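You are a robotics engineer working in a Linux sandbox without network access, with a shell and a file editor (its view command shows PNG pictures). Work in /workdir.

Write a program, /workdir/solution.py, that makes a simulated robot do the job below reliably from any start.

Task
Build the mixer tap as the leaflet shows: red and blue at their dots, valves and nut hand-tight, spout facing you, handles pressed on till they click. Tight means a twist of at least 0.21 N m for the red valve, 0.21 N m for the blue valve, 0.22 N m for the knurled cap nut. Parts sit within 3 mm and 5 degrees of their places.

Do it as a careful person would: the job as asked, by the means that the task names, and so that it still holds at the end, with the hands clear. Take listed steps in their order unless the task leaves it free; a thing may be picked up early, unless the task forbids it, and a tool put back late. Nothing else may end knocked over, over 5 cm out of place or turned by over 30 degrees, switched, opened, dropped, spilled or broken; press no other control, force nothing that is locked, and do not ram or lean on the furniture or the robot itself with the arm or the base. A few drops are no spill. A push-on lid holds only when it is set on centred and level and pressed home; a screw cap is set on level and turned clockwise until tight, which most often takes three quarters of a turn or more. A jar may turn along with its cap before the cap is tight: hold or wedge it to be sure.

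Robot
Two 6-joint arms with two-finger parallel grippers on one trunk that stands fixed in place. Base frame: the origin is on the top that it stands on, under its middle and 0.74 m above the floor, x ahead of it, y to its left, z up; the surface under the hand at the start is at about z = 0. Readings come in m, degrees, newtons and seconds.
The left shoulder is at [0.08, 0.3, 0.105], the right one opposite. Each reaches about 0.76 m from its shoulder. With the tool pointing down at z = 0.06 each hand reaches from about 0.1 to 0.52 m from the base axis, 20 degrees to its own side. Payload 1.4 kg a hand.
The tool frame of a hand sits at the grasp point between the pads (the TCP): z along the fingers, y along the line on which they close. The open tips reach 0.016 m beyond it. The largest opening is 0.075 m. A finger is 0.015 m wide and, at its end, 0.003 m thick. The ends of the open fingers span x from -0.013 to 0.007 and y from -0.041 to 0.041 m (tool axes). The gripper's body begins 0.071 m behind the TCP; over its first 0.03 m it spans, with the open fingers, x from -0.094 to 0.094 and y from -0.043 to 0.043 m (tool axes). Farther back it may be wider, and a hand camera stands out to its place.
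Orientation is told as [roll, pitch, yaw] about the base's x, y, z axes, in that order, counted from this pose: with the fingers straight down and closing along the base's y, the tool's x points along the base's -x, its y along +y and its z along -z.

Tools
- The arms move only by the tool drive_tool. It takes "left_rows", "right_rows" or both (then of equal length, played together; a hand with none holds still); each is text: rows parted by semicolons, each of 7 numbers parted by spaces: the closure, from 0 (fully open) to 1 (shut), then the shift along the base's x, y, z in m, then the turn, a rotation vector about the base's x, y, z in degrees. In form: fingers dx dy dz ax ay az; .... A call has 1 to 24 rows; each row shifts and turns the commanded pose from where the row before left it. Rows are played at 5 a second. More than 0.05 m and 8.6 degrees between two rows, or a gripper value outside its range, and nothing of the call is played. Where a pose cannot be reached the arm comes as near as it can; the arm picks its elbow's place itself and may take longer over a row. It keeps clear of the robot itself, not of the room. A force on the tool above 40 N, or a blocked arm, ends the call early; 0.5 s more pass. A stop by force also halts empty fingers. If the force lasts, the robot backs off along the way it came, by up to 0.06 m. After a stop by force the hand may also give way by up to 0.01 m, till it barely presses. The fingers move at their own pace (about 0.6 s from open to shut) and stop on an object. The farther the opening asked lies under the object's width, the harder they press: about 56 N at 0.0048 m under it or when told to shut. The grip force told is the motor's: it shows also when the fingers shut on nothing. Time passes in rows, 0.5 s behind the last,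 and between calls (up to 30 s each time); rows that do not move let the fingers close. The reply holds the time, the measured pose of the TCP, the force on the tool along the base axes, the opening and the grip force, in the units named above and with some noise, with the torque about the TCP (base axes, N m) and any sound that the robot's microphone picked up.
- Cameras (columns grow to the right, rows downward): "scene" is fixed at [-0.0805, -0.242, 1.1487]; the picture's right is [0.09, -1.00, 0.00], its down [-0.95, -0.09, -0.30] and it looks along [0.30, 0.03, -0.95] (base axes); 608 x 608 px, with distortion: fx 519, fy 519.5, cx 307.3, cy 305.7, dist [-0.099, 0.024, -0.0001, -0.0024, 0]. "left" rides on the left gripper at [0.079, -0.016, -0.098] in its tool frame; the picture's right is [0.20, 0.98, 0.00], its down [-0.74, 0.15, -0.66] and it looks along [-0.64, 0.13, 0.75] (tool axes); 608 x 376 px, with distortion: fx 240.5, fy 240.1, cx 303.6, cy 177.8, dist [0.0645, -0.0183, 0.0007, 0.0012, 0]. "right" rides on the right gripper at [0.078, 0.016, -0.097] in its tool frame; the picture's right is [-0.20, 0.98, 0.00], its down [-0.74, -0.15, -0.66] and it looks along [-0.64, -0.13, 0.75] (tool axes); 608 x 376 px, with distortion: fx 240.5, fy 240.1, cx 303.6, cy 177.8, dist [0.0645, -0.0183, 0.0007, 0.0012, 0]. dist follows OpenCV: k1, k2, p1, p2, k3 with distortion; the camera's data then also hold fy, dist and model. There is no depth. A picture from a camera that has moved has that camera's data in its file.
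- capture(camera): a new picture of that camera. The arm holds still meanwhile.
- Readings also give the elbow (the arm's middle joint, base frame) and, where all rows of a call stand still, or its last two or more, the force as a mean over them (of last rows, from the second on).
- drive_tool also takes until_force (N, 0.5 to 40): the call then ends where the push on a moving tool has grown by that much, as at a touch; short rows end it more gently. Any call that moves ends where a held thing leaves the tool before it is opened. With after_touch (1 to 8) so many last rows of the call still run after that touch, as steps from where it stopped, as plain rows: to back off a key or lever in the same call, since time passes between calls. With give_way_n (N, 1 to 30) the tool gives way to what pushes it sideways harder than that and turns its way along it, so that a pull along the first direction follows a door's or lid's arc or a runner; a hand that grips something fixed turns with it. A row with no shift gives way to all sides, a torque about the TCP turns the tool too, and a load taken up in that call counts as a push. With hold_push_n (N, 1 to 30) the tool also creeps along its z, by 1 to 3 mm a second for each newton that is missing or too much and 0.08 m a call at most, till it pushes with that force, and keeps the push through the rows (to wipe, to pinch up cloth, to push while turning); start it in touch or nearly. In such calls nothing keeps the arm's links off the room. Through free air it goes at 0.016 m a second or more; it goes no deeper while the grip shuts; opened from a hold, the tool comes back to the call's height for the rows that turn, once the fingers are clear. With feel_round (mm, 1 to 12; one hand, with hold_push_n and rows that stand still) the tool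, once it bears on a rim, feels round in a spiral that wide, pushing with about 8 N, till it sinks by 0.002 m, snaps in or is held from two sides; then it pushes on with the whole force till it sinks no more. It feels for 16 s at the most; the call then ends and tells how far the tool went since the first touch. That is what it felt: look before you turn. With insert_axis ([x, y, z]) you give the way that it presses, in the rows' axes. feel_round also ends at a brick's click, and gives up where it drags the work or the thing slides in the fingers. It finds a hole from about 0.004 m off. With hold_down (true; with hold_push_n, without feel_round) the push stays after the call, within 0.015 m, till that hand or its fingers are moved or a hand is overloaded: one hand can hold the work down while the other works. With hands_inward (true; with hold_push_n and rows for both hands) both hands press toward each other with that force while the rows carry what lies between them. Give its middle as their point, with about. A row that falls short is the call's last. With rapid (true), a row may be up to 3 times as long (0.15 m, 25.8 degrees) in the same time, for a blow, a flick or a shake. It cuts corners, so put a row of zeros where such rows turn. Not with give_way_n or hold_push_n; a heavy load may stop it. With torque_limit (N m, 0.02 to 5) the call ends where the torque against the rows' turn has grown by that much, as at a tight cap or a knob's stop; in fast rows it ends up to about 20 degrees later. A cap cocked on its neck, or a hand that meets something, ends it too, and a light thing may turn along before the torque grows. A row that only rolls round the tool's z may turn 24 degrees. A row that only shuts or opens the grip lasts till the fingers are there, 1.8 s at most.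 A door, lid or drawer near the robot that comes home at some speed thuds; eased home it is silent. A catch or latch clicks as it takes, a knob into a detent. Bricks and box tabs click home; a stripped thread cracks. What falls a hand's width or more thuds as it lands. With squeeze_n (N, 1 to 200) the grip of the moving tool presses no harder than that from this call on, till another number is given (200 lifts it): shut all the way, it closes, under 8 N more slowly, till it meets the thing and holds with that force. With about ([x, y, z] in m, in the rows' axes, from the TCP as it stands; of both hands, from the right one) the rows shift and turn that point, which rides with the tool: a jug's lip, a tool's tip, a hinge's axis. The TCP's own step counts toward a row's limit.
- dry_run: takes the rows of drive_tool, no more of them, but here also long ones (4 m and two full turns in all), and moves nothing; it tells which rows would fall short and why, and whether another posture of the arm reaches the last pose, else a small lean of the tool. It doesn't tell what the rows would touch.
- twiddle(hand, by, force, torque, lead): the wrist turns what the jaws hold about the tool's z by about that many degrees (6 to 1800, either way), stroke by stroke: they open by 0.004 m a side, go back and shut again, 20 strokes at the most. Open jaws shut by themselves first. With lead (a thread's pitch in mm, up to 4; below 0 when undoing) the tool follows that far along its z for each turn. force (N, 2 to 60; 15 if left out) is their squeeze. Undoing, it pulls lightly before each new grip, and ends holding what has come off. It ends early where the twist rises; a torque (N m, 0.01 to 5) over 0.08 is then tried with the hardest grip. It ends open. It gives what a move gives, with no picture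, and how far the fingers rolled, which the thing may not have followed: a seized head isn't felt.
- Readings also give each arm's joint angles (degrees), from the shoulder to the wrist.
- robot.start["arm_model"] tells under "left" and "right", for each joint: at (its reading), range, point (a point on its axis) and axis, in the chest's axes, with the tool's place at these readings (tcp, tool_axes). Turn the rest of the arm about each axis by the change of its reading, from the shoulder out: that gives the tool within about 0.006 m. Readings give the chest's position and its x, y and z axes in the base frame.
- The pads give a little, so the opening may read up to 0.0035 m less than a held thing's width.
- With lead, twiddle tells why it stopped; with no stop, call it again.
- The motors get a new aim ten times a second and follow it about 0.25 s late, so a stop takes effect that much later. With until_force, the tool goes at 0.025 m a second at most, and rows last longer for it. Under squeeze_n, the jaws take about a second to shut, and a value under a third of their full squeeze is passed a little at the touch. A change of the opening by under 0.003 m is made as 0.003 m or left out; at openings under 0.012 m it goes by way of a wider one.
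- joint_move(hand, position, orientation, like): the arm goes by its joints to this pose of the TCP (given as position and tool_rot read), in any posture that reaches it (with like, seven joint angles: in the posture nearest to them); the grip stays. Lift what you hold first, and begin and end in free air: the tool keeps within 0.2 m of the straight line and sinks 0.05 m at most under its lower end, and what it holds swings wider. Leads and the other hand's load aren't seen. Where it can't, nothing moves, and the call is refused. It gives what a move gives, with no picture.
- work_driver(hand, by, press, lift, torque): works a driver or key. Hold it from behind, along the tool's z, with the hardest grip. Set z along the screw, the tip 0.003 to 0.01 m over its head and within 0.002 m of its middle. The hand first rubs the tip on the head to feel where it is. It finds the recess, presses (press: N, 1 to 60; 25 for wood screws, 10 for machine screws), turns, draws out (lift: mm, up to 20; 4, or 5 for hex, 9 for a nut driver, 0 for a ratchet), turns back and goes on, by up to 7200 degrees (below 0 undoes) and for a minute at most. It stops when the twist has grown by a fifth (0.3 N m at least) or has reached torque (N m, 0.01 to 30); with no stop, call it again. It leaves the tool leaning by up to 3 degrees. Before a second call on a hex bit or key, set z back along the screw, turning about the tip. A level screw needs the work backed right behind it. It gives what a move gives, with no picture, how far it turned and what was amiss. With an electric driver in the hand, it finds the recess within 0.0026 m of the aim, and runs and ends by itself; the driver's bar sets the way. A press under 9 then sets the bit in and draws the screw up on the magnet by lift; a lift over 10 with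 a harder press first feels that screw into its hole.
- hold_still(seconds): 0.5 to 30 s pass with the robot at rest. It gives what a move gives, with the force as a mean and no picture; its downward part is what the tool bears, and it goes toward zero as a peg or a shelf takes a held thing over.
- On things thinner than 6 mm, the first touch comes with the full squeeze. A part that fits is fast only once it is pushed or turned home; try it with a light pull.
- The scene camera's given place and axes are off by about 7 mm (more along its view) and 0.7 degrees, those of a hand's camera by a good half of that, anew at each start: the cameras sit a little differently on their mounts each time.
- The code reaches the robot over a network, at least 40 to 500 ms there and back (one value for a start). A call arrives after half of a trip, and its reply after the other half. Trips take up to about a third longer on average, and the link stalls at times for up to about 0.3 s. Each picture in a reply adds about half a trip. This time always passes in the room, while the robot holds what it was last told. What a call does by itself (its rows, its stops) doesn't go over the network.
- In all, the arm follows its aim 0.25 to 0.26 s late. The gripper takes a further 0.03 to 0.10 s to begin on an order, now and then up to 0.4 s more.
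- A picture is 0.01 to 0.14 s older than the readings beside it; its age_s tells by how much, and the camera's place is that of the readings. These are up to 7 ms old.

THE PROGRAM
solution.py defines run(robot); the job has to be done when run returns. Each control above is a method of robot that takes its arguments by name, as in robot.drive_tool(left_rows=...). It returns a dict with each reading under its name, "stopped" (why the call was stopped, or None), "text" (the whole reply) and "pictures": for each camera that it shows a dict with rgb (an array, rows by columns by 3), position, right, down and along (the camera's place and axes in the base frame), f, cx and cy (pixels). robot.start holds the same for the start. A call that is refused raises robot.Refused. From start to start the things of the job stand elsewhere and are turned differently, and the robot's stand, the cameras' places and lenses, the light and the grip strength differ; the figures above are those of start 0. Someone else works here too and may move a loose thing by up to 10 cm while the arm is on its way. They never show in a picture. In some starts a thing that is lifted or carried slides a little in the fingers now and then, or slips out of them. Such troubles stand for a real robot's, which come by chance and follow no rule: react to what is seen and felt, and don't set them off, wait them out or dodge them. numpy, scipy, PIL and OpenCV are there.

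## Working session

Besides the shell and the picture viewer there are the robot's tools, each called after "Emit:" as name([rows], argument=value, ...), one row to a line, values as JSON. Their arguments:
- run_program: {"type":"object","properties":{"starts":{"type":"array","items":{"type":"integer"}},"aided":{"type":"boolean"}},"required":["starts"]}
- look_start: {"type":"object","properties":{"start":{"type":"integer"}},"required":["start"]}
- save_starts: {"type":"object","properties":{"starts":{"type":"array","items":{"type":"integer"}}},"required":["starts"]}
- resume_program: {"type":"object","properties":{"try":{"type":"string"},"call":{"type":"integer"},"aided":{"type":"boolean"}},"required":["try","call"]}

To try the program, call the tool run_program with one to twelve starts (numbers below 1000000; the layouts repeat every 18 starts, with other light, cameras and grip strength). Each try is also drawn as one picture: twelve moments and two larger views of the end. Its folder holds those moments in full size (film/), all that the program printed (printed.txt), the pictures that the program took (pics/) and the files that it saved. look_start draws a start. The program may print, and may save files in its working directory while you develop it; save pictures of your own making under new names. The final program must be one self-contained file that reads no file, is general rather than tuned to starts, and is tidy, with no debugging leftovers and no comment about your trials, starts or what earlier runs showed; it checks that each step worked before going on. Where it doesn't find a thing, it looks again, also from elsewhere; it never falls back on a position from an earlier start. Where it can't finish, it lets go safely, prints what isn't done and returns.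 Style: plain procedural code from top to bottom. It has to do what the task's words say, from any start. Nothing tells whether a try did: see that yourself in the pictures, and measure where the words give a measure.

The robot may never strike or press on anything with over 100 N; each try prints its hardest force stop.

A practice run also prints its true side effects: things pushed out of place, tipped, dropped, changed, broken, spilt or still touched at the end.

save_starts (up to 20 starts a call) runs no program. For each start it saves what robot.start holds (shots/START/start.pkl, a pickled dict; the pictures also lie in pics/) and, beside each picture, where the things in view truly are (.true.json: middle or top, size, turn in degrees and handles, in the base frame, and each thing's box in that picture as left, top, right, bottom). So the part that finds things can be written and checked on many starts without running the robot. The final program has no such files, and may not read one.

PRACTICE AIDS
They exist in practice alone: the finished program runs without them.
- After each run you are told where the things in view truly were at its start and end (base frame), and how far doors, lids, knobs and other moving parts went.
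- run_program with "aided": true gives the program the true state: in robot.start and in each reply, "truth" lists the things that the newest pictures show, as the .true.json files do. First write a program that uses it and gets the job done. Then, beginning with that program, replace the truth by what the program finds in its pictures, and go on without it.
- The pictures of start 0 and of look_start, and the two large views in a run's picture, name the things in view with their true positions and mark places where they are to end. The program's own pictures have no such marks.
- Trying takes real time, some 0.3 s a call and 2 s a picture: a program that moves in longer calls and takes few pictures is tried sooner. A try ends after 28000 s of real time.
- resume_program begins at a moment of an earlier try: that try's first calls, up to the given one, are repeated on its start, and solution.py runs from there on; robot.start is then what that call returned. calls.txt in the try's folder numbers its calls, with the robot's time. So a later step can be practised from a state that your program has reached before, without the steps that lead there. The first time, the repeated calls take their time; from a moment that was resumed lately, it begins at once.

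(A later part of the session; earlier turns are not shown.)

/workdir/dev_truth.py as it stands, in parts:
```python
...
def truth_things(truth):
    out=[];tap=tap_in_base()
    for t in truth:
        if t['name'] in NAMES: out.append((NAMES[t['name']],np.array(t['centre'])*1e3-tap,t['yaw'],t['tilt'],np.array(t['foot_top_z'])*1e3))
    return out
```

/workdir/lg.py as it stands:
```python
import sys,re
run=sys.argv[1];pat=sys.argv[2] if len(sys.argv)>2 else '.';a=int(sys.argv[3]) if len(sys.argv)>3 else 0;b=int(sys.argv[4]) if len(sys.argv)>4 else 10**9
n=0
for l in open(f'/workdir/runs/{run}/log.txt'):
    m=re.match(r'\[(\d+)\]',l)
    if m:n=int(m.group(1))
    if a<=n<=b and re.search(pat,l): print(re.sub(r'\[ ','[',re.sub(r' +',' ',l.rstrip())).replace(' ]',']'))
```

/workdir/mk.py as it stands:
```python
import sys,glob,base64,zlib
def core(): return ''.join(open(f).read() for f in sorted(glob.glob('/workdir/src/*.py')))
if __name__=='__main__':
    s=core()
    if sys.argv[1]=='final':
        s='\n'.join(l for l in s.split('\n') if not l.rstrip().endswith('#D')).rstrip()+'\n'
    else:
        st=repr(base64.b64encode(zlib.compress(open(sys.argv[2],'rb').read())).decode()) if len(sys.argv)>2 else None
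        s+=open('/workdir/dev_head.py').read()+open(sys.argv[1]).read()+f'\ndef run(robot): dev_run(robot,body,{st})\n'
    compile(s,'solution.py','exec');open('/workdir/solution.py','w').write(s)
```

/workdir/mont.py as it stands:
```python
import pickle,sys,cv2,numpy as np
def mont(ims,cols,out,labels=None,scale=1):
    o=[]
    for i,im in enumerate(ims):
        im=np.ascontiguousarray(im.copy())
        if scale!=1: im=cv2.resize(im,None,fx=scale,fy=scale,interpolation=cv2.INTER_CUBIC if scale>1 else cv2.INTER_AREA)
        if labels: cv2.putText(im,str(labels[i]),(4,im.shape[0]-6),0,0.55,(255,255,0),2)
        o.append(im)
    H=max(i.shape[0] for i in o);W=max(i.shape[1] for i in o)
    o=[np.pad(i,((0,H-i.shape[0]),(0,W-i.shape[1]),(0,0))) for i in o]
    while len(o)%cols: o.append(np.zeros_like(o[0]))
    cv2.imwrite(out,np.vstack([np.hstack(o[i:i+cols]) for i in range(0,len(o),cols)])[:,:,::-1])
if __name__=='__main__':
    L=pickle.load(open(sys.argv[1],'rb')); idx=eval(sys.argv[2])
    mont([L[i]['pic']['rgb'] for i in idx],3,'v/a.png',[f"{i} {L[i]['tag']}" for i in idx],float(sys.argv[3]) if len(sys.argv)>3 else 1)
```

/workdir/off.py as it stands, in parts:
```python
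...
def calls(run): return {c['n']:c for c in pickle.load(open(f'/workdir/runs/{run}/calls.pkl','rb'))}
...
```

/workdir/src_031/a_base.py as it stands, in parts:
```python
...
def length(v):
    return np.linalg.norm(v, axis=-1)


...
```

Emit:
run_program(starts=[56,57,58,59,60,61,62,63,64,65], aided=true)

```text
start 56: the program ran to its end; ended at 2129 s after 1274 calls; force stops 0; side effects: none; picture: runs/031_start56/film.png
truly, at the start (base frame, m): black sealing washer middle [0.264, 0.015, 0.021], turned -90.0 degrees; valve shroud middle [0.27, -0.444, 0.023], turned 35.0 degrees; small white ring middle [0.399, 0.015, 0.02], turned -90.0 degrees; large white ring middle [0.464, 0.015, 0.02], turned -90.0 degrees; black sealing washer middle [0.264, -0.049, 0.021], turned -90.0 degrees; valve shroud middle [0.427, -0.479, 0.023], turned 150.0 degrees; small white ring middle [0.399, -0.049, 0.02], turned -90.0 degrees; large white ring middle [0.464, -0.049, 0.02], turned -90.0 degrees; swivel spout middle [0.459, -0.318, 0.045], turned 167.0 degrees; red valve middle [0.345, -0.021, 0.026], turned 138.0 degrees; red-capped handle middle [0.182, -0.413, 0.014], turned 89.0 degrees; blue valve middle [0.274, -0.098, 0.016], turned -76.0 degrees; blue-capped handle middle [0.347, -0.552, 0.014], turned 76.0 degrees; knurled cap nut middle [0.087, -0.434, 0.011], turned 7.0 degrees; juicer stand middle [0.348, 0.375, 0.058], turned -90.0 degrees; white thrust washer middle [0.478, 0.34, 0.02], turned -90.0 degrees
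truly, at the end (base frame, m): valve shroud middle [0.348, -0.173, 0.086], turned 83.0 degrees; small white ring middle [0.348, -0.326, 0.112], turned 103.0 degrees; large white ring middle [0.349, -0.25, 0.116], turned -124.0 degrees; valve shroud middle [0.348, -0.326, 0.086], turned 170.0 degrees; small white ring middle [0.348, -0.174, 0.112], turned -172.0 degrees; large white ring middle [0.348, -0.25, 0.065], turned -111.0 degrees; swivel spout middle [0.293, -0.249, 0.103], turned -91.0 degrees; red-capped handle middle [0.348, -0.174, 0.128], turned -177.0 degrees; blue valve middle [0.348, -0.326, 0.101], turned -153.0 degrees; blue-capped handle middle [0.43, -0.536, 0.016], turned -157.0 degrees; knurled cap nut middle [0.348, -0.25, 0.129], turned 138.0 degrees; juicer stand middle [0.348, 0.375, 0.058], turned -90.0 degrees; white thrust washer middle [0.478, 0.34, 0.02], turned -90.0 degrees; orange sealing ring middle [0.478, 0.415, 0.02], turned -90.0 degrees; blue draining board middle [0.478, 0.3, 0.014], turned -90.0 degrees; crank middle [0.478, 0.229, 0.039], turned -90.0 degrees
lost blue handle
end ['blue handle']
calls 1274 real 2167 cpu 190

start 57: the program ran to its end; ended at 1907 s after 1080 calls; force stops 0; side effects: none; picture: runs/031_start57/film.png
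truly, at the start (base frame, m): black sealing washer middle [0.242, 0.116, 0.021], turned -91.0 degrees; valve shroud middle [0.316, -0.382, 0.023], turned 13.0 degrees; small white ring middle [0.377, 0.114, 0.02], turned -91.0 degrees; large white ring middle [0.442, 0.113, 0.02], turned -91.0 degrees; black sealing washer middle [0.241, 0.052, 0.021], turned -91.0 degrees; small white ring middle [0.376, 0.05, 0.02], turned -91.0 degrees; large white ring middle [0.441, 0.049, 0.02], turned -91.0 degrees; swivel spout middle [0.448, -0.2, 0.045], turned -176.0 degrees; red valve middle [0.309, 0.115, 0.041], turned -91.0 degrees; red-capped handle middle [0.235, -0.188, 0.014], turned 89.0 degrees; blue valve middle [0.429, -0.025, 0.016], turned -161.0 degrees; blue-capped handle middle [0.452, -0.427, 0.014], turned 50.0 degrees; knurled cap nut middle [0.211, -0.35, 0.011], turned 90.0 degrees; clear juice cup middle [0.368, 0.285, 0.026], turned -90.0 degrees; crank middle [0.478, 0.329, 0.039], turned -90.0 degrees; green pulp cup middle [0.368, 0.198, 0.026], turned -90.0 degrees
truly, at the end (base frame, m): black sealing washer middle [0.348, -0.226, 0.084], turned -155.0 degrees; valve shroud middle [0.347, -0.387, 0.023], turned -125.0 degrees; small white ring middle [0.348, -0.074, 0.112], turned -112.0 degrees; large white ring middle [0.442, 0.113, 0.02], turned -91.0 degrees; black sealing washer middle [0.247, 0.014, 0.009], turned -160.0 degrees; valve shroud middle [0.349, -0.074, 0.086], turned -147.0 degrees; small white ring middle [0.345, 0.015, 0.008], turned 58.0 degrees; large white ring middle [0.441, 0.049, 0.02], turned -91.0 degrees; swivel spout middle [0.448, -0.2, 0.045], turned -176.0 degrees; red valve middle [0.348, -0.074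, 0.101], turned -111.0 degrees; red-capped handle middle [0.235, -0.188, 0.014], turned 89.0 degrees; blue valve middle [0.348, -0.226, 0.101], turned 133.0 degrees; blue-capped handle middle [0.463, -0.429, 0.014], turned 16.0 degrees; knurled cap nut middle [0.211, -0.35, 0.011], turned 90.0 degrees; clear juice cup middle [0.368, 0.285, 0.026], turned -90.0 degrees; juicer stand middle [0.348, 0.475, 0.058], turned -90.0 degrees
lost shroud
lost small ring
end ['shroud', 'small ring']
calls 1080 real 1953 cpu 212

start 58: the program ran to its end; ended at 2128 s after 1439 calls; force stops 0; side effects: none; picture: runs/031_start58/film.png
truly, at the start (base frame, m): black sealing washer middle [0.26, 0.122, 0.021], turned -91.0 degrees; valve shroud middle [0.176, -0.354, 0.023], turned 92.0 degrees; small white ring middle [0.395, 0.119, 0.02], turned -91.0 degrees; large white ring middle [0.46, 0.117, 0.02], turned -91.0 degrees; black sealing washer middle [0.259, 0.058, 0.021], turned -91.0 degrees; valve shroud middle [0.258, -0.364, 0.023], turned -134.0 degrees; small white ring middle [0.394, 0.055, 0.02], turned -91.0 degrees; large white ring middle [0.459, 0.053, 0.02], turned -91.0 degrees; swivel spout middle [0.458, -0.244, 0.045], turned -178.0 degrees; red valve middle [0.327, 0.12, 0.041], turned -91.0 degrees; red-capped handle middle [0.273, -0.222, 0.014], turned 36.0 degrees; blue valve middle [0.431, -0.025, 0.016], turned -160.0 degrees; blue-capped handle middle [0.348, -0.344, 0.014], turned 144.0 degrees; knurled cap nut middle [0.255, -0.135, 0.011], turned 129.0 degrees; clear juice cup middle [0.368, 0.285, 0.026], turned -90.0 degrees; crank middle [0.478, 0.329, 0.039], turned -90.0 degrees
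truly, at the end (base frame, m): valve shroud middle [0.348, -0.226, 0.086], turned 99.0 degrees; small white ring middle [0.348, -0.225, 0.112], turned -176.0 degrees; large white ring middle [0.349, -0.15, 0.116], turned -121.0 degrees; black sealing washer middle [0.316, 0.016, 0.009], turned 151.0 degrees; valve shroud middle [0.349, -0.073, 0.086], turned -102.0 degrees; small white ring middle [0.348, -0.074, 0.112], turned -71.0 degrees; large white ring middle [0.348, -0.15, 0.065], turned -114.0 degrees; swivel spout middle [0.293, -0.149, 0.103], turned -91.0 degrees; red-capped handle middle [0.348, -0.074, 0.128], turned 2.0 degrees; blue valve middle [0.348, -0.226, 0.101], turned 146.0 degrees; blue-capped handle middle [0.346, -0.324, 0.016], turned -175.0 degrees; knurled cap nut middle [0.348, -0.15, 0.129], turned 63.0 degrees; clear juice cup middle [0.368, 0.285, 0.026], turned -90.0 degrees; juicer stand middle [0.348, 0.475, 0.058], turned -90.0 degrees; brown auger middle [0.253, 0.29, 0.048], turned -90.0 degrees; crank middle [0.478, 0.329, 0.039], turned -90.0 degrees
lost blue handle
end ['blue handle']
calls 1439 real 2348 cpu 191

start 59: the program ran to its end; ended at 1752 s after 1278 calls; force stops 0; side effects: none; picture: runs/031_start59/film.png
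truly, at the start (base frame, m): black sealing washer middle [0.258, 0.022, 0.021], turned -90.0 degrees; valve shroud middle [0.278, -0.28, 0.023], turned -153.0 degrees; small white ring middle [0.393, 0.022, 0.02], turned -90.0 degrees; large white ring middle [0.458, 0.022, 0.02], turned -90.0 degrees; black sealing washer middle [0.258, -0.042, 0.021], turned -90.0 degrees; valve shroud middle [0.189, -0.559, 0.023], turned -125.0 degrees; small white ring middle [0.393, -0.042, 0.02], turned -90.0 degrees; large white ring middle [0.458, -0.042, 0.02], turned -90.0 degrees; swivel spout middle [0.464, -0.339, 0.045], turned -171.0 degrees; red valve middle [0.313, 0.07, 0.016], turned 91.0 degrees; red-capped handle middle [0.261, -0.403, 0.014], turned 79.0 degrees; blue valve middle [0.362, -0.097, 0.016], turned -20.0 degrees; blue-capped handle middle [0.268, -0.483, 0.014], turned 106.0 degrees; juicer stand middle [0.348, 0.375, 0.058], turned -90.0 degrees; white thrust washer middle [0.478, 0.34, 0.02], turned -90.0 degrees; crank middle [0.478, 0.229, 0.039], turned -90.0 degrees
truly, at the end (base frame, m): valve shroud middle [0.349, -0.174, 0.086], turned -126.0 degrees; small white ring middle [0.348, -0.326, 0.112], turned -128.0 degrees; large white ring middle [0.349, -0.25, 0.116], turned -127.0 degrees; valve shroud middle [0.348, -0.326, 0.086], turned -7.0 degrees; small white ring middle [0.348, -0.174, 0.112], turned -100.0 degrees; large white ring middle [0.348, -0.251, 0.065], turned -111.0 degrees; swivel spout middle [0.294, -0.249, 0.103], turned -92.0 degrees; red valve middle [0.348, -0.174, 0.101], turned 170.0 degrees; red-capped handle middle [0.444, -0.508, 0.016], turned -67.0 degrees; blue-capped handle middle [0.348, -0.326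, 0.128], turned 180.0 degrees; knurled cap nut middle [0.348, -0.25, 0.129], turned -56.0 degrees; juicer stand middle [0.348, 0.375, 0.058], turned -90.0 degrees; white thrust washer middle [0.478, 0.34, 0.02], turned -90.0 degrees; orange sealing ring middle [0.478, 0.415, 0.02], turned -90.0 degrees; blue draining board middle [0.478, 0.3, 0.014], turned -90.0 degrees; crank middle [0.478, 0.229, 0.039], turned -90.0 degrees
lost red handle
end ['red handle']
calls 1278 real 1956 cpu 172

start 60: the program ran to its end; ended at 2761 s after 1889 calls; force stops 0; side effects: none; picture: runs/031_start60/film.png
truly, at the start (base frame, m): black sealing washer middle [0.258, 0.022, 0.021], turned -90.0 degrees; valve shroud middle [0.222, -0.406, 0.023], turned -24.0 degrees; small white ring middle [0.393, 0.022, 0.02], turned -90.0 degrees; large white ring middle [0.458, 0.022, 0.02], turned -90.0 degrees; black sealing washer middle [0.258, -0.042, 0.021], turned -90.0 degrees; valve shroud middle [0.237, -0.184, 0.023], turned 123.0 degrees; small white ring middle [0.393, -0.042, 0.02], turned -90.0 degrees; large white ring middle [0.458, -0.042, 0.02], turned -90.0 degrees; swivel spout middle [0.48, -0.305, 0.045], turned -177.0 degrees; red valve middle [0.322, -0.099, 0.016], turned -34.0 degrees; red-capped handle middle [0.34, -0.445, 0.014], turned -132.0 degrees; blue valve middle [0.429, -0.119, 0.016], turned 150.0 degrees; knurled cap nut middle [0.151, -0.365, 0.011], turned -101.0 degrees; juicer stand middle [0.348, 0.375, 0.058], turned -90.0 degrees; white thrust washer middle [0.478, 0.34, 0.02], turned -90.0 degrees; crank middle [0.478, 0.229, 0.039], turned -90.0 degrees
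truly, at the end (base frame, m): black sealing washer middle [0.337, -0.078, 0.01], turned 46.0 degrees; valve shroud middle [0.255, -0.498, 0.023], turned 97.0 degrees; small white ring middle [0.348, -0.326, 0.111], turned -123.0 degrees; large white ring middle [0.348, -0.25, 0.065], turned -122.0 degrees; valve shroud middle [0.348, -0.174, 0.086], turned 143.0 degrees; small white ring middle [0.348, -0.174, 0.112], turned -47.0 degrees; large white ring middle [0.349, -0.25, 0.116], turned -92.0 degrees; swivel spout middle [0.293, -0.25, 0.103], turned -91.0 degrees; red valve middle [0.348, -0.174, 0.101], turned 79.0 degrees; red-capped handle middle [0.338, -0.423, 0.016], turned -145.0 degrees; blue valve middle [0.348, -0.326, 0.101], turned -105.0 degrees; blue-capped handle middle [0.152, -0.514, 0.014], turned -52.0 degrees; knurled cap nut middle [0.348, -0.25, 0.129], turned -35.0 degrees; juicer stand middle [0.348, 0.375, 0.058], turned -90.0 degrees; white thrust washer middle [0.478, 0.34, 0.02], turned -90.0 degrees; orange sealing ring middle [0.478, 0.415, 0.02], turned -90.0 degrees
lost shroud
lost red handle
end ['shroud', 'red handle']
calls 1889 real 2869 cpu 314

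start 61: the program ran to its end; ended at 3218 s after 1951 calls; force stops 0; side effects: none; picture: runs/031_start61/film.png
truly, at the start (base frame, m): black sealing washer middle [0.222, 0.101, 0.021], turned -94.0 degrees; valve shroud middle [0.523, -0.432, 0.023], turned 132.0 degrees; small white ring middle [0.356, 0.091, 0.02], turned -94.0 degrees; large white ring middle [0.421, 0.086, 0.02], turned -94.0 degrees; black sealing washer middle [0.217, 0.037, 0.021], turned -94.0 degrees; valve shroud middle [0.201, -0.251, 0.023], turned 112.0 degrees; small white ring middle [0.352, 0.027, 0.02], turned -94.0 degrees; large white ring middle [0.416, 0.022, 0.02], turned -94.0 degrees; swivel spout middle [0.435, -0.228, 0.045], turned 176.0 degrees; red valve middle [0.28, 0.146, 0.016], turned 179.0 degrees; red-capped handle middle [0.413, -0.376, 0.014], turned 52.0 degrees; blue valve middle [0.292, 0.062, 0.025], turned -27.0 degrees; blue-capped handle middle [0.253, -0.445, 0.014], turned -106.0 degrees; knurled cap nut middle [0.241, -0.368, 0.011], turned 92.0 degrees; clear juice cup middle [0.368, 0.285, 0.026], turned -90.0 degrees; crank middle [0.478, 0.329, 0.039], turned -90.0 degrees
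truly, at the end (base frame, m): valve shroud middle [0.348, -0.226, 0.086], turned 46.0 degrees; small white ring middle [0.539, -0.142, 0.002], turned 129.0 degrees; large white ring middle [0.349, -0.15, 0.116], turned -118.0 degrees; valve shroud middle [0.348, -0.074, 0.086], turned 163.0 degrees; swivel spout middle [0.293, -0.15, 0.103], turned -91.0 degrees; red-capped handle middle [0.348, -0.074, 0.128], turned 0.0 degrees; blue valve middle [0.348, -0.226, 0.101], turned -133.0 degrees; blue-capped handle middle [0.254, -0.419, 0.016], turned -128.0 degrees; knurled cap nut middle [0.348, -0.15, 0.129], turned 104.0 degrees; juicer stand middle [0.348, 0.475, 0.058], turned -90.0 degrees; clear juice cup middle [0.368, 0.285, 0.026], turned -90.0 degrees; brown auger middle [0.253, 0.29, 0.048], turned -90.0 degrees; crank middle [0.478, 0.329, 0.039], turned -90.0 degrees; white thrust washer middle [0.478, 0.44, 0.02], turned -90.0 degrees; blue draining board middle [0.478, 0.4, 0.014], turned -90.0 degrees; orange sealing ring middle [0.478, 0.515, 0.02], turned -90.0 degrees
lost small ring
lost blue handle
end ['small ring', 'blue handle']
calls 1951 real 3474 cpu 573

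start 62: the program ran to its end; ended at 2573 s after 1616 calls; force stops 0; side effects: none; picture: runs/031_start62/film.png
truly, at the start (base frame, m): black sealing washer middle [0.258, 0.122, 0.021], turned -90.0 degrees; valve shroud middle [0.187, -0.341, 0.023], turned -73.0 degrees; small white ring middle [0.393, 0.122, 0.02], turned -90.0 degrees; large white ring middle [0.458, 0.122, 0.02], turned -90.0 degrees; black sealing washer middle [0.258, 0.058, 0.021], turned -90.0 degrees; valve shroud middle [0.441, -0.382, 0.023], turned 28.0 degrees; small white ring middle [0.393, 0.058, 0.02], turned -90.0 degrees; large white ring middle [0.458, 0.058, 0.02], turned -90.0 degrees; swivel spout middle [0.448, -0.215, 0.045], turned 174.0 degrees; red valve middle [0.325, 0.122, 0.041], turned -90.0 degrees; red-capped handle middle [0.289, -0.343, 0.014], turned 24.0 degrees; blue valve middle [0.365, -0.004, 0.016], turned 2.0 degrees; blue-capped handle middle [0.288, -0.448, 0.014], turned 27.0 degrees; knurled cap nut middle [0.237, -0.259, 0.011], turned -135.0 degrees; clear juice cup middle [0.368, 0.285, 0.026], turned -90.0 degrees; crank middle [0.478, 0.329, 0.039], turned -90.0 degrees
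truly, at the end (base frame, m): black sealing washer middle [0.35, 0.0, 0.006], turned -111.0 degrees; valve shroud middle [0.348, -0.226, 0.086], turned -92.0 degrees; small white ring middle [0.348, -0.074, 0.112], turned -121.0 degrees; large white ring middle [0.348, -0.15, 0.116], turned -109.0 degrees; valve shroud middle [0.348, -0.075, 0.086], turned 82.0 degrees; small white ring middle [0.348, -0.226, 0.112], turned 115.0 degrees; large white ring middle [0.348, -0.15, 0.065], turned -103.0 degrees; swivel spout middle [0.294, -0.149, 0.103], turned -91.0 degrees; red-capped handle middle [0.348, -0.074, 0.128], turned 0.0 degrees; blue-capped handle middle [0.348, -0.226, 0.128], turned 92.0 degrees; knurled cap nut middle [0.348, -0.15, 0.129], turned -123.0 degrees; juicer stand middle [0.348, 0.475, 0.058], turned -90.0 degrees; clear juice cup middle [0.368, 0.285, 0.026], turned -90.0 degrees; brown auger middle [0.253, 0.29, 0.048], turned -90.0 degrees; crank middle [0.478, 0.329, 0.039], turned -90.0 degrees; white thrust washer middle [0.478, 0.44, 0.02], turned -90.0 degrees
lost washer
end ['washer']
calls 1616 real 2688 cpu 274

start 63: the program ran to its end; ended at 2056 s after 1069 calls; force stops 0; side effects: none; picture: runs/031_start63/film.png
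truly, at the start (base frame, m): black sealing washer middle [0.214, 0.164, 0.021], turned -88.0 degrees; valve shroud middle [0.176, -0.259, 0.023], turned 141.0 degrees; small white ring middle [0.349, 0.168, 0.02], turned -88.0 degrees; large white ring middle [0.413, 0.17, 0.02], turned -88.0 degrees; black sealing washer middle [0.216, 0.1, 0.021], turned -88.0 degrees; valve shroud middle [0.426, -0.314, 0.023], turned 57.0 degrees; small white ring middle [0.35, 0.104, 0.02], turned -88.0 degrees; large white ring middle [0.415, 0.106, 0.02], turned -88.0 degrees; swivel spout middle [0.418, -0.123, 0.045], turned 177.0 degrees; red valve middle [0.3, 0.12, 0.025], turned 87.0 degrees; red-capped handle middle [0.348, -0.303, 0.014], turned 106.0 degrees; blue valve middle [0.331, 0.059, 0.016], turned -123.0 degrees; blue-capped handle middle [0.251, -0.379, 0.014], turned -167.0 degrees; knurled cap nut middle [0.205, -0.132, 0.011], turned -93.0 degrees; crank middle [0.428, 0.379, 0.039], turned -90.0 degrees; green pusher middle [0.428, 0.245, 0.016], turned -90.0 degrees
truly, at the end (base frame, m): valve shroud middle [0.298, -0.024, 0.086], turned -27.0 degrees; small white ring middle [0.298, -0.176, 0.111], turned -100.0 degrees; large white ring middle [0.413, 0.169, 0.02], turned -88.0 degrees; black sealing washer middle [0.298, -0.176, 0.084], turned 175.0 degrees; valve shroud middle [0.466, -0.265, 0.021], turned 122.0 degrees; small white ring middle [0.297, -0.024, 0.112], turned -89.0 degrees; large white ring middle [0.298, -0.1, 0.065], turned -106.0 degrees; swivel spout middle [0.386, -0.072, 0.032], turned -170.0 degrees; red valve middle [0.298, -0.024, 0.101], turned 158.0 degrees; red-capped handle middle [0.348, -0.303, 0.014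], turned 106.0 degrees; blue valve middle [0.298, -0.176, 0.101], turned -126.0 degrees; blue-capped handle middle [0.251, -0.379, 0.014], turned -167.0 degrees; knurled cap nut middle [0.377, -0.38, 0.011], turned 174.0 degrees; crank middle [0.428, 0.379, 0.039], turned -90.0 degrees; clear juice cup middle [0.318, 0.335, 0.026], turned -90.0 degrees; green pulp cup middle [0.318, 0.248, 0.026], turned -90.0 degrees
lost shroud
lost spout
end ['shroud', 'spout']
calls 1069 real 2276 cpu 426

start 64: the program ran to its end; ended at 2142 s after 1248 calls; force stops 0; side effects: none; picture: runs/031_start64/film.png
truly, at the start (base frame, m): black sealing washer middle [0.258, 0.122, 0.021], turned -90.0 degrees; valve shroud middle [0.338, -0.402, 0.023], turned 112.0 degrees; small white ring middle [0.393, 0.122, 0.02], turned -90.0 degrees; large white ring middle [0.458, 0.122, 0.02], turned -90.0 degrees; black sealing washer middle [0.258, 0.058, 0.021], turned -90.0 degrees; valve shroud middle [0.6, -0.45, 0.023], turned 4.0 degrees; small white ring middle [0.393, 0.058, 0.02], turned -90.0 degrees; large white ring middle [0.458, 0.058, 0.02], turned -90.0 degrees; swivel spout middle [0.451, -0.2, 0.045], turned 174.0 degrees; red valve middle [0.325, 0.122, 0.041], turned -90.0 degrees; red-capped handle middle [0.241, -0.209, 0.014], turned -99.0 degrees; blue valve middle [0.416, -0.017, 0.016], turned -116.0 degrees; blue-capped handle middle [0.436, -0.407, 0.014], turned -138.0 degrees; clear juice cup middle [0.368, 0.285, 0.026], turned -90.0 degrees; crank middle [0.478, 0.329, 0.039], turned -90.0 degrees; green pulp cup middle [0.368, 0.198, 0.026], turned -90.0 degrees
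truly, at the end (base frame, m): black sealing washer middle [0.348, -0.226, 0.084], turned -142.0 degrees; valve shroud middle [0.406, -0.474, 0.022], turned -105.0 degrees; small white ring middle [0.348, -0.074, 0.112], turned -113.0 degrees; large white ring middle [0.349, -0.15, 0.116], turned -128.0 degrees; valve shroud middle [0.348, -0.074, 0.086], turned 68.0 degrees; small white ring middle [0.348, -0.226, 0.111], turned -127.0 degrees; large white ring middle [0.348, -0.15, 0.065], turned -102.0 degrees; swivel spout middle [0.293, -0.149, 0.103], turned -92.0 degrees; red-capped handle middle [0.348, -0.074, 0.128], turned 179.0 degrees; blue valve middle [0.348, -0.226, 0.101], turned 164.0 degrees; blue-capped handle middle [0.348, -0.226, 0.128], turned -87.0 degrees; knurled cap nut middle [0.348, -0.15, 0.129], turned 14.0 degrees; clear juice cup middle [0.368, 0.285, 0.026], turned -90.0 degrees; juicer stand middle [0.348, 0.475, 0.058], turned -90.0 degrees; brown auger middle [0.253, 0.29, 0.048], turned -90.0 degrees; crank middle [0.478, 0.329, 0.039], turned -90.0 degrees
lost shroud
end ['shroud']
calls 1248 real 2305 cpu 278

start 65: the program ran to its end; ended at 2561 s after 1471 calls; force stops 0; side effects: none; picture: runs/031_start65/film.png
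truly, at the start (base frame, m): black sealing washer middle [0.258, 0.172, 0.021], turned -90.0 degrees; valve shroud middle [0.488, -0.227, 0.023], turned 12.0 degrees; small white ring middle [0.393, 0.172, 0.02], turned -90.0 degrees; large white ring middle [0.458, 0.172, 0.02], turned -90.0 degrees; black sealing washer middle [0.258, 0.108, 0.021], turned -90.0 degrees; valve shroud middle [0.229, -0.153, 0.023], turned 99.0 degrees; small white ring middle [0.393, 0.108, 0.02], turned -90.0 degrees; large white ring middle [0.458, 0.108, 0.02], turned -90.0 degrees; swivel spout middle [0.459, -0.065, 0.045], turned -166.0 degrees; red valve middle [0.354, 0.176, 0.025], turned 46.0 degrees; red-capped handle middle [0.331, -0.324, 0.014], turned -51.0 degrees; blue valve middle [0.345, 0.058, 0.015], turned 64.0 degrees; blue-capped handle middle [0.236, -0.331, 0.014], turned 176.0 degrees; knurled cap nut middle [0.115, -0.131, 0.011], turned -57.0 degrees; clear juice cup middle [0.368, 0.335, 0.026], turned -90.0 degrees; green pulp cup middle [0.368, 0.248, 0.026], turned -90.0 degrees
truly, at the end (base frame, m): valve shroud middle [0.348, -0.024, 0.086], turned 43.0 degrees; small white ring middle [0.348, -0.023, 0.112], turned -111.0 degrees; large white ring middle [0.458, 0.172, 0.02], turned -90.0 degrees; valve shroud middle [0.348, -0.176, 0.086], turned 64.0 degrees; small white ring middle [0.348, -0.176, 0.112], turned -68.0 degrees; large white ring middle [0.348, -0.1, 0.065], turned -92.0 degrees; swivel spout middle [0.437, -0.069, 0.023], turned -19.0 degrees; red valve middle [0.348, -0.024, 0.101], turned -165.0 degrees; red-capped handle middle [0.331, -0.324, 0.014], turned -51.0 degrees; blue valve middle [0.348, -0.176, 0.101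], turned 80.0 degrees; blue-capped handle middle [0.236, -0.331, 0.014], turned 176.0 degrees; knurled cap nut middle [0.115, -0.131, 0.011], turned -57.0 degrees; clear juice cup middle [0.368, 0.335, 0.026], turned -90.0 degrees; brown auger middle [0.253, 0.34, 0.048], turned -90.0 degrees; crank middle [0.478, 0.379, 0.039], turned -90.0 degrees; green pulp cup middle [0.368, 0.248, 0.026], turned -90.0 degrees
lost spout
end ['spout']
calls 1471 real 2775 cpu 442
```

```bash
cd /workdir; for s in 56 57 58 59 60 61 62 63 64 65; do echo "=== $s"; python lg.py 031_start$s 'DROPPED|TROUBLE|UNRECOV' | cut -c1-170 | sed 's/TROUBLE the //; s/array//g' | grep -v 'slipped out'; done
```

```text
=== 56
[217] DROPPED red valve row 2 of 28 at [-100.53 59.2 66.51]
[470] DROPPED shroud row 3 of 20 at [-57.12 -212.85 161.81]
[599] DROPPED small ring row 3 of 12 at [42.37 179.21 131.01]
[686] DROPPED small ring row 2 of 15 at [72.83 137.92 109.18]
[1083] arm was stopped on its way
[1137] DROPPED blue handle row 3 of 22 at [15.85 -263.73 116.89]
[1173] blue handle can't be taken where it is
[1205] blue handle can't be taken where it is
[1240] blue handle can't be taken where it is
[1272] blue handle can't be taken where it is
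[1272] UNRECOVERED blue handle [('blue handle', ([82., -286., 16.]), -157.0, 63, ([-22., 54.]))]
=== 57
[108] DROPPED washer row 7 of 11 at [-8.22 70.19 151.39]
[377] DROPPED shroud row 4 of 20 at [-9.14 -240.13 161.83]
[503] hand met something
[575] hand met something
[649] hand met something
[724] hand met something
[799] hand met something
[799] UNRECOVERED shroud [('shroud', ([2., -75., 128.]), -96.0, 177, ([103., 153.])), ('shroud', ([1., 76., 86.]), -147.0, 0, ([63., 110.]))]
[831] DROPPED small ring row 6 of 11 at [-12.42 70.01 184.64]
[838] small ring does not sit in its place
[901] small ring can't be taken where it is
[977] small ring can't be taken where it is
[1012] small ring can't be taken where it is
[1046] small ring can't be taken where it is
[1078] small ring can't be taken where it is
[1078] UNRECOVERED small ring [('small ring', ([0., 76., 112.]), -112.0, 0, ([110., 114.])), ('small ring', ([-3., 165., 8.]), 58.0, 136, ([-3., 20.])
=== 58
[130] DROPPED washer row 6 of 11 at [-6.6 70.93 151.2]
[304] DROPPED blue valve row 2 of 28 at [-126.85 15.79 94.55]
[489] DROPPED shroud row 7 of 14 at [-43.07 -131.45 172.65]
[666] shroud did not go into its place
[801] DROPPED small ring row 2 of 14 at [68.41 183.48 106.15]
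[1297] DROPPED blue handle row 4 of 12 at [14.78 -151.81 137.08]
[1333] blue handle can't be taken where it is
[1367] blue handle can't be taken where it is
[1402] blue handle can't be taken where it is
[1437] blue handle can't be taken where it is
[1437] UNRECOVERED blue handle [('blue handle', ([-2., -174., 16.]), -175.0, 63, ([-22., 54.]))]
=== 59
[198] DROPPED red valve row 4 of 22 at [-26.54 273.52 106.51]
[549] DROPPED shroud row 4 of 18 at [-74.81 -251.33 115.46]
[812] DROPPED nut row 5 of 19 at [-103.98 -212.09 120.75]
[1041] DROPPED red handle row 7 of 19 at [-18.49 -105.94 180.43]
[1077] red handle can't be taken where it is
[1111] red handle can't be taken where it is
[1146] red handle can't be taken where it is
[1180] red handle can't be taken where it is
[1180] UNRECOVERED red handle [('red handle', ([96., -258., 16.]), -67.0, 63, ([-22., 54.]))]
[1192] DROPPED blue handle row 4 of 14 at [-27.18 -170.78 122.1]
=== 60
[115] DROPPED washer row 6 of 13 at [-6.85 124.61 130.89]
[247] fingers did not shut on the washer as they should
[296] fingers did not shut on the washer as they should
[418] washer is no longer where it was
[532] washer was not found
[550] fingers did not get round the red valve
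[697] DROPPED blue valve row 3 of 29 at [43.31 -194.3 107.48]
[898] DROPPED shroud row 2 of 16 at [-105.24 -182.4 109.09]
[956] hand met something
[1030] hand met something
[1100] hand met something
[1173] hand met something
[1173] UNRECOVERED shroud [('shroud', ([1., -76., 127.]), 127.0, 178, ([103., 152.])), ('shroud', ([0., 76., 86.]), 143.0, 0, ([63., 110.]))]
[1246] DROPPED small ring row 3 of 17 at [74.38 159.02 113.67]
[1333] DROPPED large ring row 4 of 13 at [77.7 96.41 146.47]
[1471] DROPPED large ring row 3 of 11 at [62.21 62.61 135.37]
[1569] DROPPED nut row 5 of 38 at [-159.76 -135.01 75.62]
[1757] red handle can't be taken where it is
[1790] red handle can't be taken where it is
[1822] red handle can't be taken where it is
[1854] red handle can't be taken where it is
[1887] red handle can't be taken where it is
[1887] UNRECOVERED red handle [('red handle', ([-10., -173., 16.]), -145.0, 63, ([-22., 54.]))]
=== 61
[115] DROPPED washer row 1 of 11 at [-89.59 161.4 92.98]
[211] DROPPED washer row 1 of 21 at [-128.5 233.87 125.46]
[297] DROPPED red valve row 2 of 28 at [-113.94 4.35 66.4]
[458] DROPPED blue valve row 2 of 39 at [-58.91 203.44 115.98]
[611] DROPPED shroud row 7 of 18 at [124.6 -57.37 159.07]
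[886] DROPPED small ring row 6 of 15 at [40.23 49.43 153.64]
[921] small ring can't be taken where it is
[953] small ring can't be taken where it is
[985] small ring can't be taken where it is
[1017] small ring can't be taken where it is
[1017] UNRECOVERED small ring [('small ring', ([191., 8., 2.]), 129.0, 180, ([0., 4.])), ('small ring', ([0., 75., 112.]), -118.0, 0, ([110., 114.]))]
[1067] DROPPED spout row 5 of 22 at [62.71 -91.65 154.]
[1199] fingers did not shut on the spout as they should
[1219] fingers did not shut on the spout as they should
[1262] spout is no longer where it was
[1442] DROPPED nut row 1 of 17 at [-79.37 -229.8 99.32]
[1711] DROPPED red handle row 2 of 20 at [62. -217.35 108.78]
[1806] DROPPED blue handle row 2 of 20 at [-63.8 -258.03 85.69]
[1843] blue handle can't be taken where it is
[1879] blue handle can't be taken where it is
[1914] blue handle can't be taken where it is
[1949] blue handle can't be taken where it is
[1949] UNRECOVERED blue handle [('blue handle', ([-94., -269., 16.]), -128.0, 63, ([-22., 54.]))]
=== 62
[148] DROPPED washer row 6 of 19 at [11.02 102.54 151.05]
[189] washer is no longer where it was
[232] washer is no longer where it was
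[283] fingers did not shut on the washer as they should
[413] fingers did not shut on the washer as they should
[413] UNRECOVERED washer [('washer', ([5., 149., 6.]), -112.0, 12, ([-1., 12.])), ('washer', ([0., 76., 84.]), -111.0, 0, ([81., 86.]))]
[427] DROPPED red valve row 1 of 12 at [-9.1 222.24 117.31]
[589] DROPPED blue valve row 2 of 35 at [-118.69 145.72 133.11]
[847] DROPPED small ring row 6 of 11 at [-8.97 69.04 183.84]
[854] small ring does not sit in its place
[926] small ring is no longer where it was
[1048] DROPPED spout row 6 of 22 at [64.12 -72.2 155.38]
[1219] DROPPED nut row 3 of 12 at [-49.43 -64.8 138.68]
[1527] DROPPED blue handle row 6 of 14 at [1.46 -158.42 148.02]
=== 63
[140] DROPPED washer row 2 of 11 at [-41.08 147.83 107.61]
[501] DROPPED shroud row 3 of 16 at [121.5 -114.08 110.27]
[547] shroud is no longer where it was
[627] shroud can't be taken where it is
[663] shroud is no longer where it was
[696] shroud can't be taken where it is
[729] shroud can't be taken where it is
[762] shroud can't be taken where it is
[762] UNRECOVERED shroud [('shroud', ([0., 76., 86.]), -27.0, 0, ([63., 110.])), ('shroud', ([167., -154., 22.]), 115.0, 92, ([-8., 52.]))]
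[805] DROPPED small ring row 3 of 14 at [77.03 164.41 127.53]
[931] DROPPED spout row 6 of 22 at [77.62 -44.14 157.21]
[966] spout can't be taken where it is
[999] spout can't be taken where it is
[1048] fingers did not shut on the spout as they should
[1065] fingers did not shut on the spout as they should
[1065] UNRECOVERED spout [('spout', ([88., 28., 32.]), -170.0, 19, ([-26., 90.]))]
=== 64
[440] DROPPED shroud row 4 of 20 at [-0.38 -253.83 163.41]
[517] shroud can't be taken where it is
[549] shroud can't be taken where it is
[581] shroud can't be taken where it is
[617] shroud can't be taken where it is
[649] shroud can't be taken where it is
[649] UNRECOVERED shroud [('shroud', ([58., -324., 22.]), -105.0, 92, ([-11., 55.])), ('shroud', ([0., 76., 86.]), 68.0, 0, ([63., 110.]))]
[663] DROPPED small ring row 6 of 13 at [9.99 111.13 164.17]
[900] DROPPED nut row 5 of 16 at [-78.68 -200.97 131.88]
[1169] DROPPED blue handle row 3 of 12 at [65.43 -165.3 130.37]
=== 65
[227] DROPPED red valve row 1 of 26 at [-92.71 115.87 100.31]
[658] hand met something
[730] hand met something
[951] shroud did not go into its place
[1062] DROPPED small ring row 3 of 11 at [18.62 129.08 147.5]
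[1140] small ring is no longer where it was
[1182] small ring is no longer where it was
[1336] DROPPED spout row 3 of 19 at [83.81 -14.5 178.53]
[1371] spout can't be taken where it is
[1404] spout can't be taken where it is
[1436] spout can't be taken where it is
[1469] spout can't be taken where it is
[1469] UNRECOVERED spout [('spout', ([89., 31., 23.]), -19.0, 104, ([-7., 52.]))]
```

```bash
cd /workdir; cat dev_truth.py; echo; echo natural slips; for r in runs/02[3-9]_* runs/03*; do python - $r <<'EOF'
import sys,re
L=open(sys.argv[1]+'/log.txt').read().split('\n') if __import__('os').path.exists(sys.argv[1]+'/log.txt') else []
o=[]
for i,l in enumerate(L):
    if 'TROUBLE' in l and ('slipped' in l or 'slid' in l or 'sits badly' in l) and not any('DROPPED' in x for x in L[max(0,i-3):i]): o.append(l.replace('TROUBLE the ','').replace(' the fingers','').strip())
if o: print(sys.argv[1][5:],o)
EOF
done; ls runs | grep -c .
```

```text
NAMES={'black sealing washer':'washer','valve shroud':'shroud','small white ring':'small ring','large white ring':'large ring','swivel spout':'spout','red valve':'red valve','blue valve':'blue valve','red-capped handle':'red handle','blue-capped handle':'blue handle','knurled cap nut':'nut'}
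def tap_in_base():
    f=origin(ARM_FOOT)-origin(arm_foot(S.errors));return np.array([348 if f[0]>323 else 298,round(f[1]/50)*50,0])
def truth_things(truth):
    out=[];tap=tap_in_base()
    for t in truth:
        if t['name'] in NAMES: out.append((NAMES[t['name']],np.array(t['centre'])*1e3-tap,t['yaw'],t['tilt'],np.array(t['foot_top_z'])*1e3))
    return out

natural slips
025_start18 ['[160] TROUBLE a part slipped out of']
025_start20 ['[740] small ring sits badly in', '[802] small ring sits badly in', '[805] small ring sits badly in', '[807] small ring sits badly in', '[809] small ring sits badly in']
025_start23 ['[408] TROUBLE a part slipped out of', '[754] TROUBLE a part slipped out of']
025_start29 ['[87] TROUBLE a part slipped out of', '[108] TROUBLE a part slipped out of', '[128] TROUBLE a part slipped out of']
025_start31 ['[132] red valve sits badly in', '[134] red valve sits badly in', '[136] red valve sits badly in', '[138] red valve sits badly in', '[140] red valve sits badly in', '[142] red valve sits badly in', '[144] red valve sits badly in', '[146] red valve sits badly in']
027_start19 ['[69] red valve slipped out of']
030_start40 ['[625] spout slipped out of']
030_start45 ['[113] nut slipped out of']
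030_start46 ['[735] nut slipped out of']
030_start47 ['[623] small ring slid in']
85
```

```bash
cd /workdir; cat > dr.py <<'EOF'
# outcomes of drops
exec(open('/workdir/off.py').read())
import re
for run in sorted(glob.glob('runs/%s_*'%sys.argv[1])):
    run=run[5:];C=calls(run);L=open(f'runs/{run}/log.txt').read().split('\n')
    for l in L:
        m=re.match(r'\[(\d+)\] TROUBLE the (.*) slipped out',l)
        if not m: continue
        n,name=int(m[1]),m[2]
        def T(a,b): return {tuple(t[1].round()):t for k in range(a,b) if k in C and C[k]['name']=='capture' for t in truth_things(C[k]['reply'].get('truth') or []) if t[0]==name}
        before=T(1,n-12);after=T(n+1,n+34);new=[t for k,t in after.items() if min([length(np.array(k)-b) for b in before]+[99])>3]
        print(run[-2:],n,name,[(t[1].round(),'tilt',t[3],'yaw',t[2]) for t in new[:1]])
EOF
python dr.py 031 | sed 's/array//' | sort -k3,4
```

```text
Traceback (most recent call last):
  File "/workdir/dr.py", line 11, in <module>
    before=T(1,n-12);after=T(n+1,n+34);new=[t for k,t in after.items() if min([length(np.array(k)-b) for b in before]+[99])>3]
  File "/workdir/dr.py", line 10, in T
    def T(a,b): return {tuple(t[1].round()):t for k in range(a,b) if k in C and C[k]['name']=='capture' for t in truth_things(C[k]['reply'].get('truth') or []) if t[0]==name}
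                                                                                                                 ~~~~~~~~~~~~^^^^^^^^^^^^^^^^^^^^^^^^^^^^^^^^^^
  File "<string>", line 5, in truth_things
  File "<string>", line 3, in tap_in_base
AttributeError: 'Record' object has no attribute 'errors'
```

```bash
cd /workdir; sed -i "s/run=run\[5:\];C=calls(run);/run=run[5:];restore(run,'det');C=calls(run);/" dr.py; python dr.py 031 | sed 's/array//' | sort -k3,4; python lg.py 031_start60 '.' 1700 1760 | cut -c1-200 | grep -v settle | head -30; for s in 56 57 58 59 60 61 62 63 64 65; do grep -c 'slipped' runs/031_start$s/log.txt; grep -c DROPPED runs/031_start$s/log.txt; done | paste - - 
```

```text
56 1139 blue handle [(([  82., -286.,   16.]), 'tilt', 63, 'yaw', -157.0)]
58 1299 blue handle [(([  -2., -174.,   16.]), 'tilt', 63, 'yaw', -175.0)]
59 1194 blue handle [(([ -46., -199.,   14.]), 'tilt', 0, 'yaw', 130.0)]
61 1808 blue handle [(([ -94., -269.,   16.]), 'tilt', 63, 'yaw', -128.0)]
62 1529 blue handle [(([   0., -197.,   14.]), 'tilt', 0, 'yaw', 58.0)]
64 1171 blue handle [(([  82., -208.,   14.]), 'tilt', 0, 'yaw', -126.0)]
58 306 blue valve [(([-163.,   29.,   16.]), 'tilt', 90, 'yaw', 67.0)]
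60 699 blue valve [(([  28., -203.,   15.]), 'tilt', 90, 'yaw', 100.0)]
61 460 blue valve []
62 591 blue valve [(([-111.,  145.,   16.]), 'tilt', 90, 'yaw', 111.0)]
60 1335 large ring [(([ 95., 139.,   2.]), 'tilt', 0, 'yaw', -96.0)]
60 1473 large ring [(([ 88., 108.,   2.]), 'tilt', 0, 'yaw', -97.0)]
64 902 nut [(([-108., -232.,   11.]), 'tilt', 0, 'yaw', -21.0)]
59 814 nut [(([-146., -236.,   11.]), 'tilt', 0, 'yaw', -100.0)]
60 1571 nut [(([-171., -135.,   11.]), 'tilt', 0, 'yaw', -76.0)]
62 1221 nut [(([-78., -94.,  11.]), 'tilt', 0, 'yaw', -129.0)]
61 1444 nut []
59 1043 red handle [(([  96., -258.,   16.]), 'tilt', 63, 'yaw', -67.0)]
61 1713 red handle [(([  64., -219.,   14.]), 'tilt', 0, 'yaw', 53.0)]
56 219 red valve [(([-114.,   70.,   16.]), 'tilt', 90, 'yaw', -137.0)]
59 200 red valve [(([-49., 309.,  17.]), 'tilt', 86, 'yaw', 165.0)]
61 299 red valve []
62 429 red valve []
65 229 red valve [(([-103.,  103.,   16.]), 'tilt', 90, 'yaw', 148.0)]
56 472 shroud [(([  -4., -213.,   23.]), 'tilt', 0, 'yaw', 34.0)]
57 379 shroud [(([  51., -276.,   22.]), 'tilt', 92, 'yaw', 124.0)]
58 491 shroud [(([  61., -139.,   29.]), 'tilt', 19, 'yaw', 136.0)]
60 900 shroud [(([ -93., -283.,   23.]), 'tilt', 180, 'yaw', 18.0)]
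63 503 shroud [(([ 167., -154.,   22.]), 'tilt', 92, 'yaw', 115.0)]
64 442 shroud [(([  58., -324.,   22.]), 'tilt', 92, 'yaw', -105.0)]
59 551 shroud [(([-119., -295.,   23.]), 'tilt', 0, 'yaw', -97.0)]
61 613 shroud [(([159., -39.,  22.]), 'tilt', 92, 'yaw', 65.0)]
56 601 small ring [(([ 52., 224.,  12.]), 'tilt', 0, 'yaw', -92.0)]
56 688 small ring [(([ 36., 226.,  12.]), 'tilt', 180, 'yaw', -149.0)]
57 833 small ring [(([ -3., 165.,   8.]), 'tilt', 136, 'yaw', 58.0)]
58 803 small ring [(([ 53., 244.,  12.]), 'tilt', 0, 'yaw', -95.0)]
60 1248 small ring [(([ 69., 209.,  12.]), 'tilt', 0, 'yaw', -90.0)]
61 888 small ring [(([191.,   8.,   2.]), 'tilt', 180, 'yaw', 129.0)]
62 849 small ring [(([ 38., 142.,   2.]), 'tilt', 180, 'yaw', 103.0)]
63 807 small ring [(([ 74., 215.,  12.]), 'tilt', 0, 'yaw', -100.0)]
64 665 small ring [(([ 25., 151.,   2.]), 'tilt', 0, 'yaw', -87.0)]
65 1064 small ring [(([ 27., 153.,   2.]), 'tilt', 0, 'yaw', -98.0)]
61 1069 spout [(([ 64., -54.,  44.]), 'tilt', 58, 'yaw', -168.0)]
62 1050 spout [(([108., -18.,  24.]), 'tilt', 90, 'yaw', 107.0)]
63 933 spout [(([88., 28., 32.]), 'tilt', 19, 'yaw', -170.0)]
65 1338 spout [(([89., 31., 23.]), 'tilt', 104, 'yaw', -19.0)]
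62 150 washer [(([ -3., 151.,   6.]), 'tilt', 11, 'yaw', -114.0)]
57 110 washer [(([-101.,  164.,    9.]), 'tilt', 154, 'yaw', -160.0)]
60 117 washer [(([-25., 163.,  17.]), 'tilt', 83, 'yaw', -153.0)]
58 132 washer [(([-32., 166.,   9.]), 'tilt', 158, 'yaw', 151.0)]
63 142 washer [(([-73., 188.,  19.]), 'tilt', 25, 'yaw', -93.0)]
61 117 washer []
61 213 washer []
[1702] stroke 179.19 False 32.8 [0.01, -0.19, 0.05] [0.45 -1.16 142.19]
[1705] tap 0.57 504 [0.4 -0.06 0.08 -0.33 1.06 0.2]
[1712] stroke 179.63 False 32.8 [-0.07, 0.31, 0.06] [0.18 -2.35 141.15]
[1715] tap 0.55 514 [0.03 0.06 0.15 -0.53 0.59 0.44]
[1721] stroke 179.7 False 32.8 [0.04, 0.04, 0.09] [0.42 -2.82 141.69]
[1724] tap 0.59 514 [0.36 -0.22 -0.05 -0.37 0.44 0.59]
[1729] stroke 178.89 False 32.8 [0.08, -0.1, 0.07] [0.64 -1.84 140.7]
[1732] tap 0.59 495 [0.08 -0.01 0.22 -0.13 0.04 -0.17]
[1738] stroke 179.27 False 32.8 [-0.18, 0.35, 0.09] [0.12 -1.27 141.95]
[1741] tap 0.61 505 [0.37 0.08 0.08 -0.25 1.05 -0.46]
[1745] stopped stopped in row 3 (right hand): the torque grew by the amount asked; the commanded pose is now the measured one []
[1752] twists [0.0, 0.1, 0.26, 0.32, 0.44, 0.45, 0.66, 0.9]
[1752] stroke 24.62 True 32.9 [0.01, 0.3, 0.9] [0.93 0.1 141.21]
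[1757] tap 0.67 425 [-0.01 -0.05 -0.22 0.59 -0.04 -0.6]
[1757] fitted spout 0.6 0.78 0.54 [0.28 -0.95 1.66] tilt 0.26 yaw 179.1
[1757] TRUE [-55. 0. 103.] est-true [1.25 0.07 3.31] tilt 0 yaw -91.0
[1757] checkpoint s12
[1757] === STEP 12 red handle
[1757] TROUBLE the red handle can't be taken where it is
5	5
3	3
5	5
5	5
7	7
10	10
7	7
4	4
4	4
3	3
```

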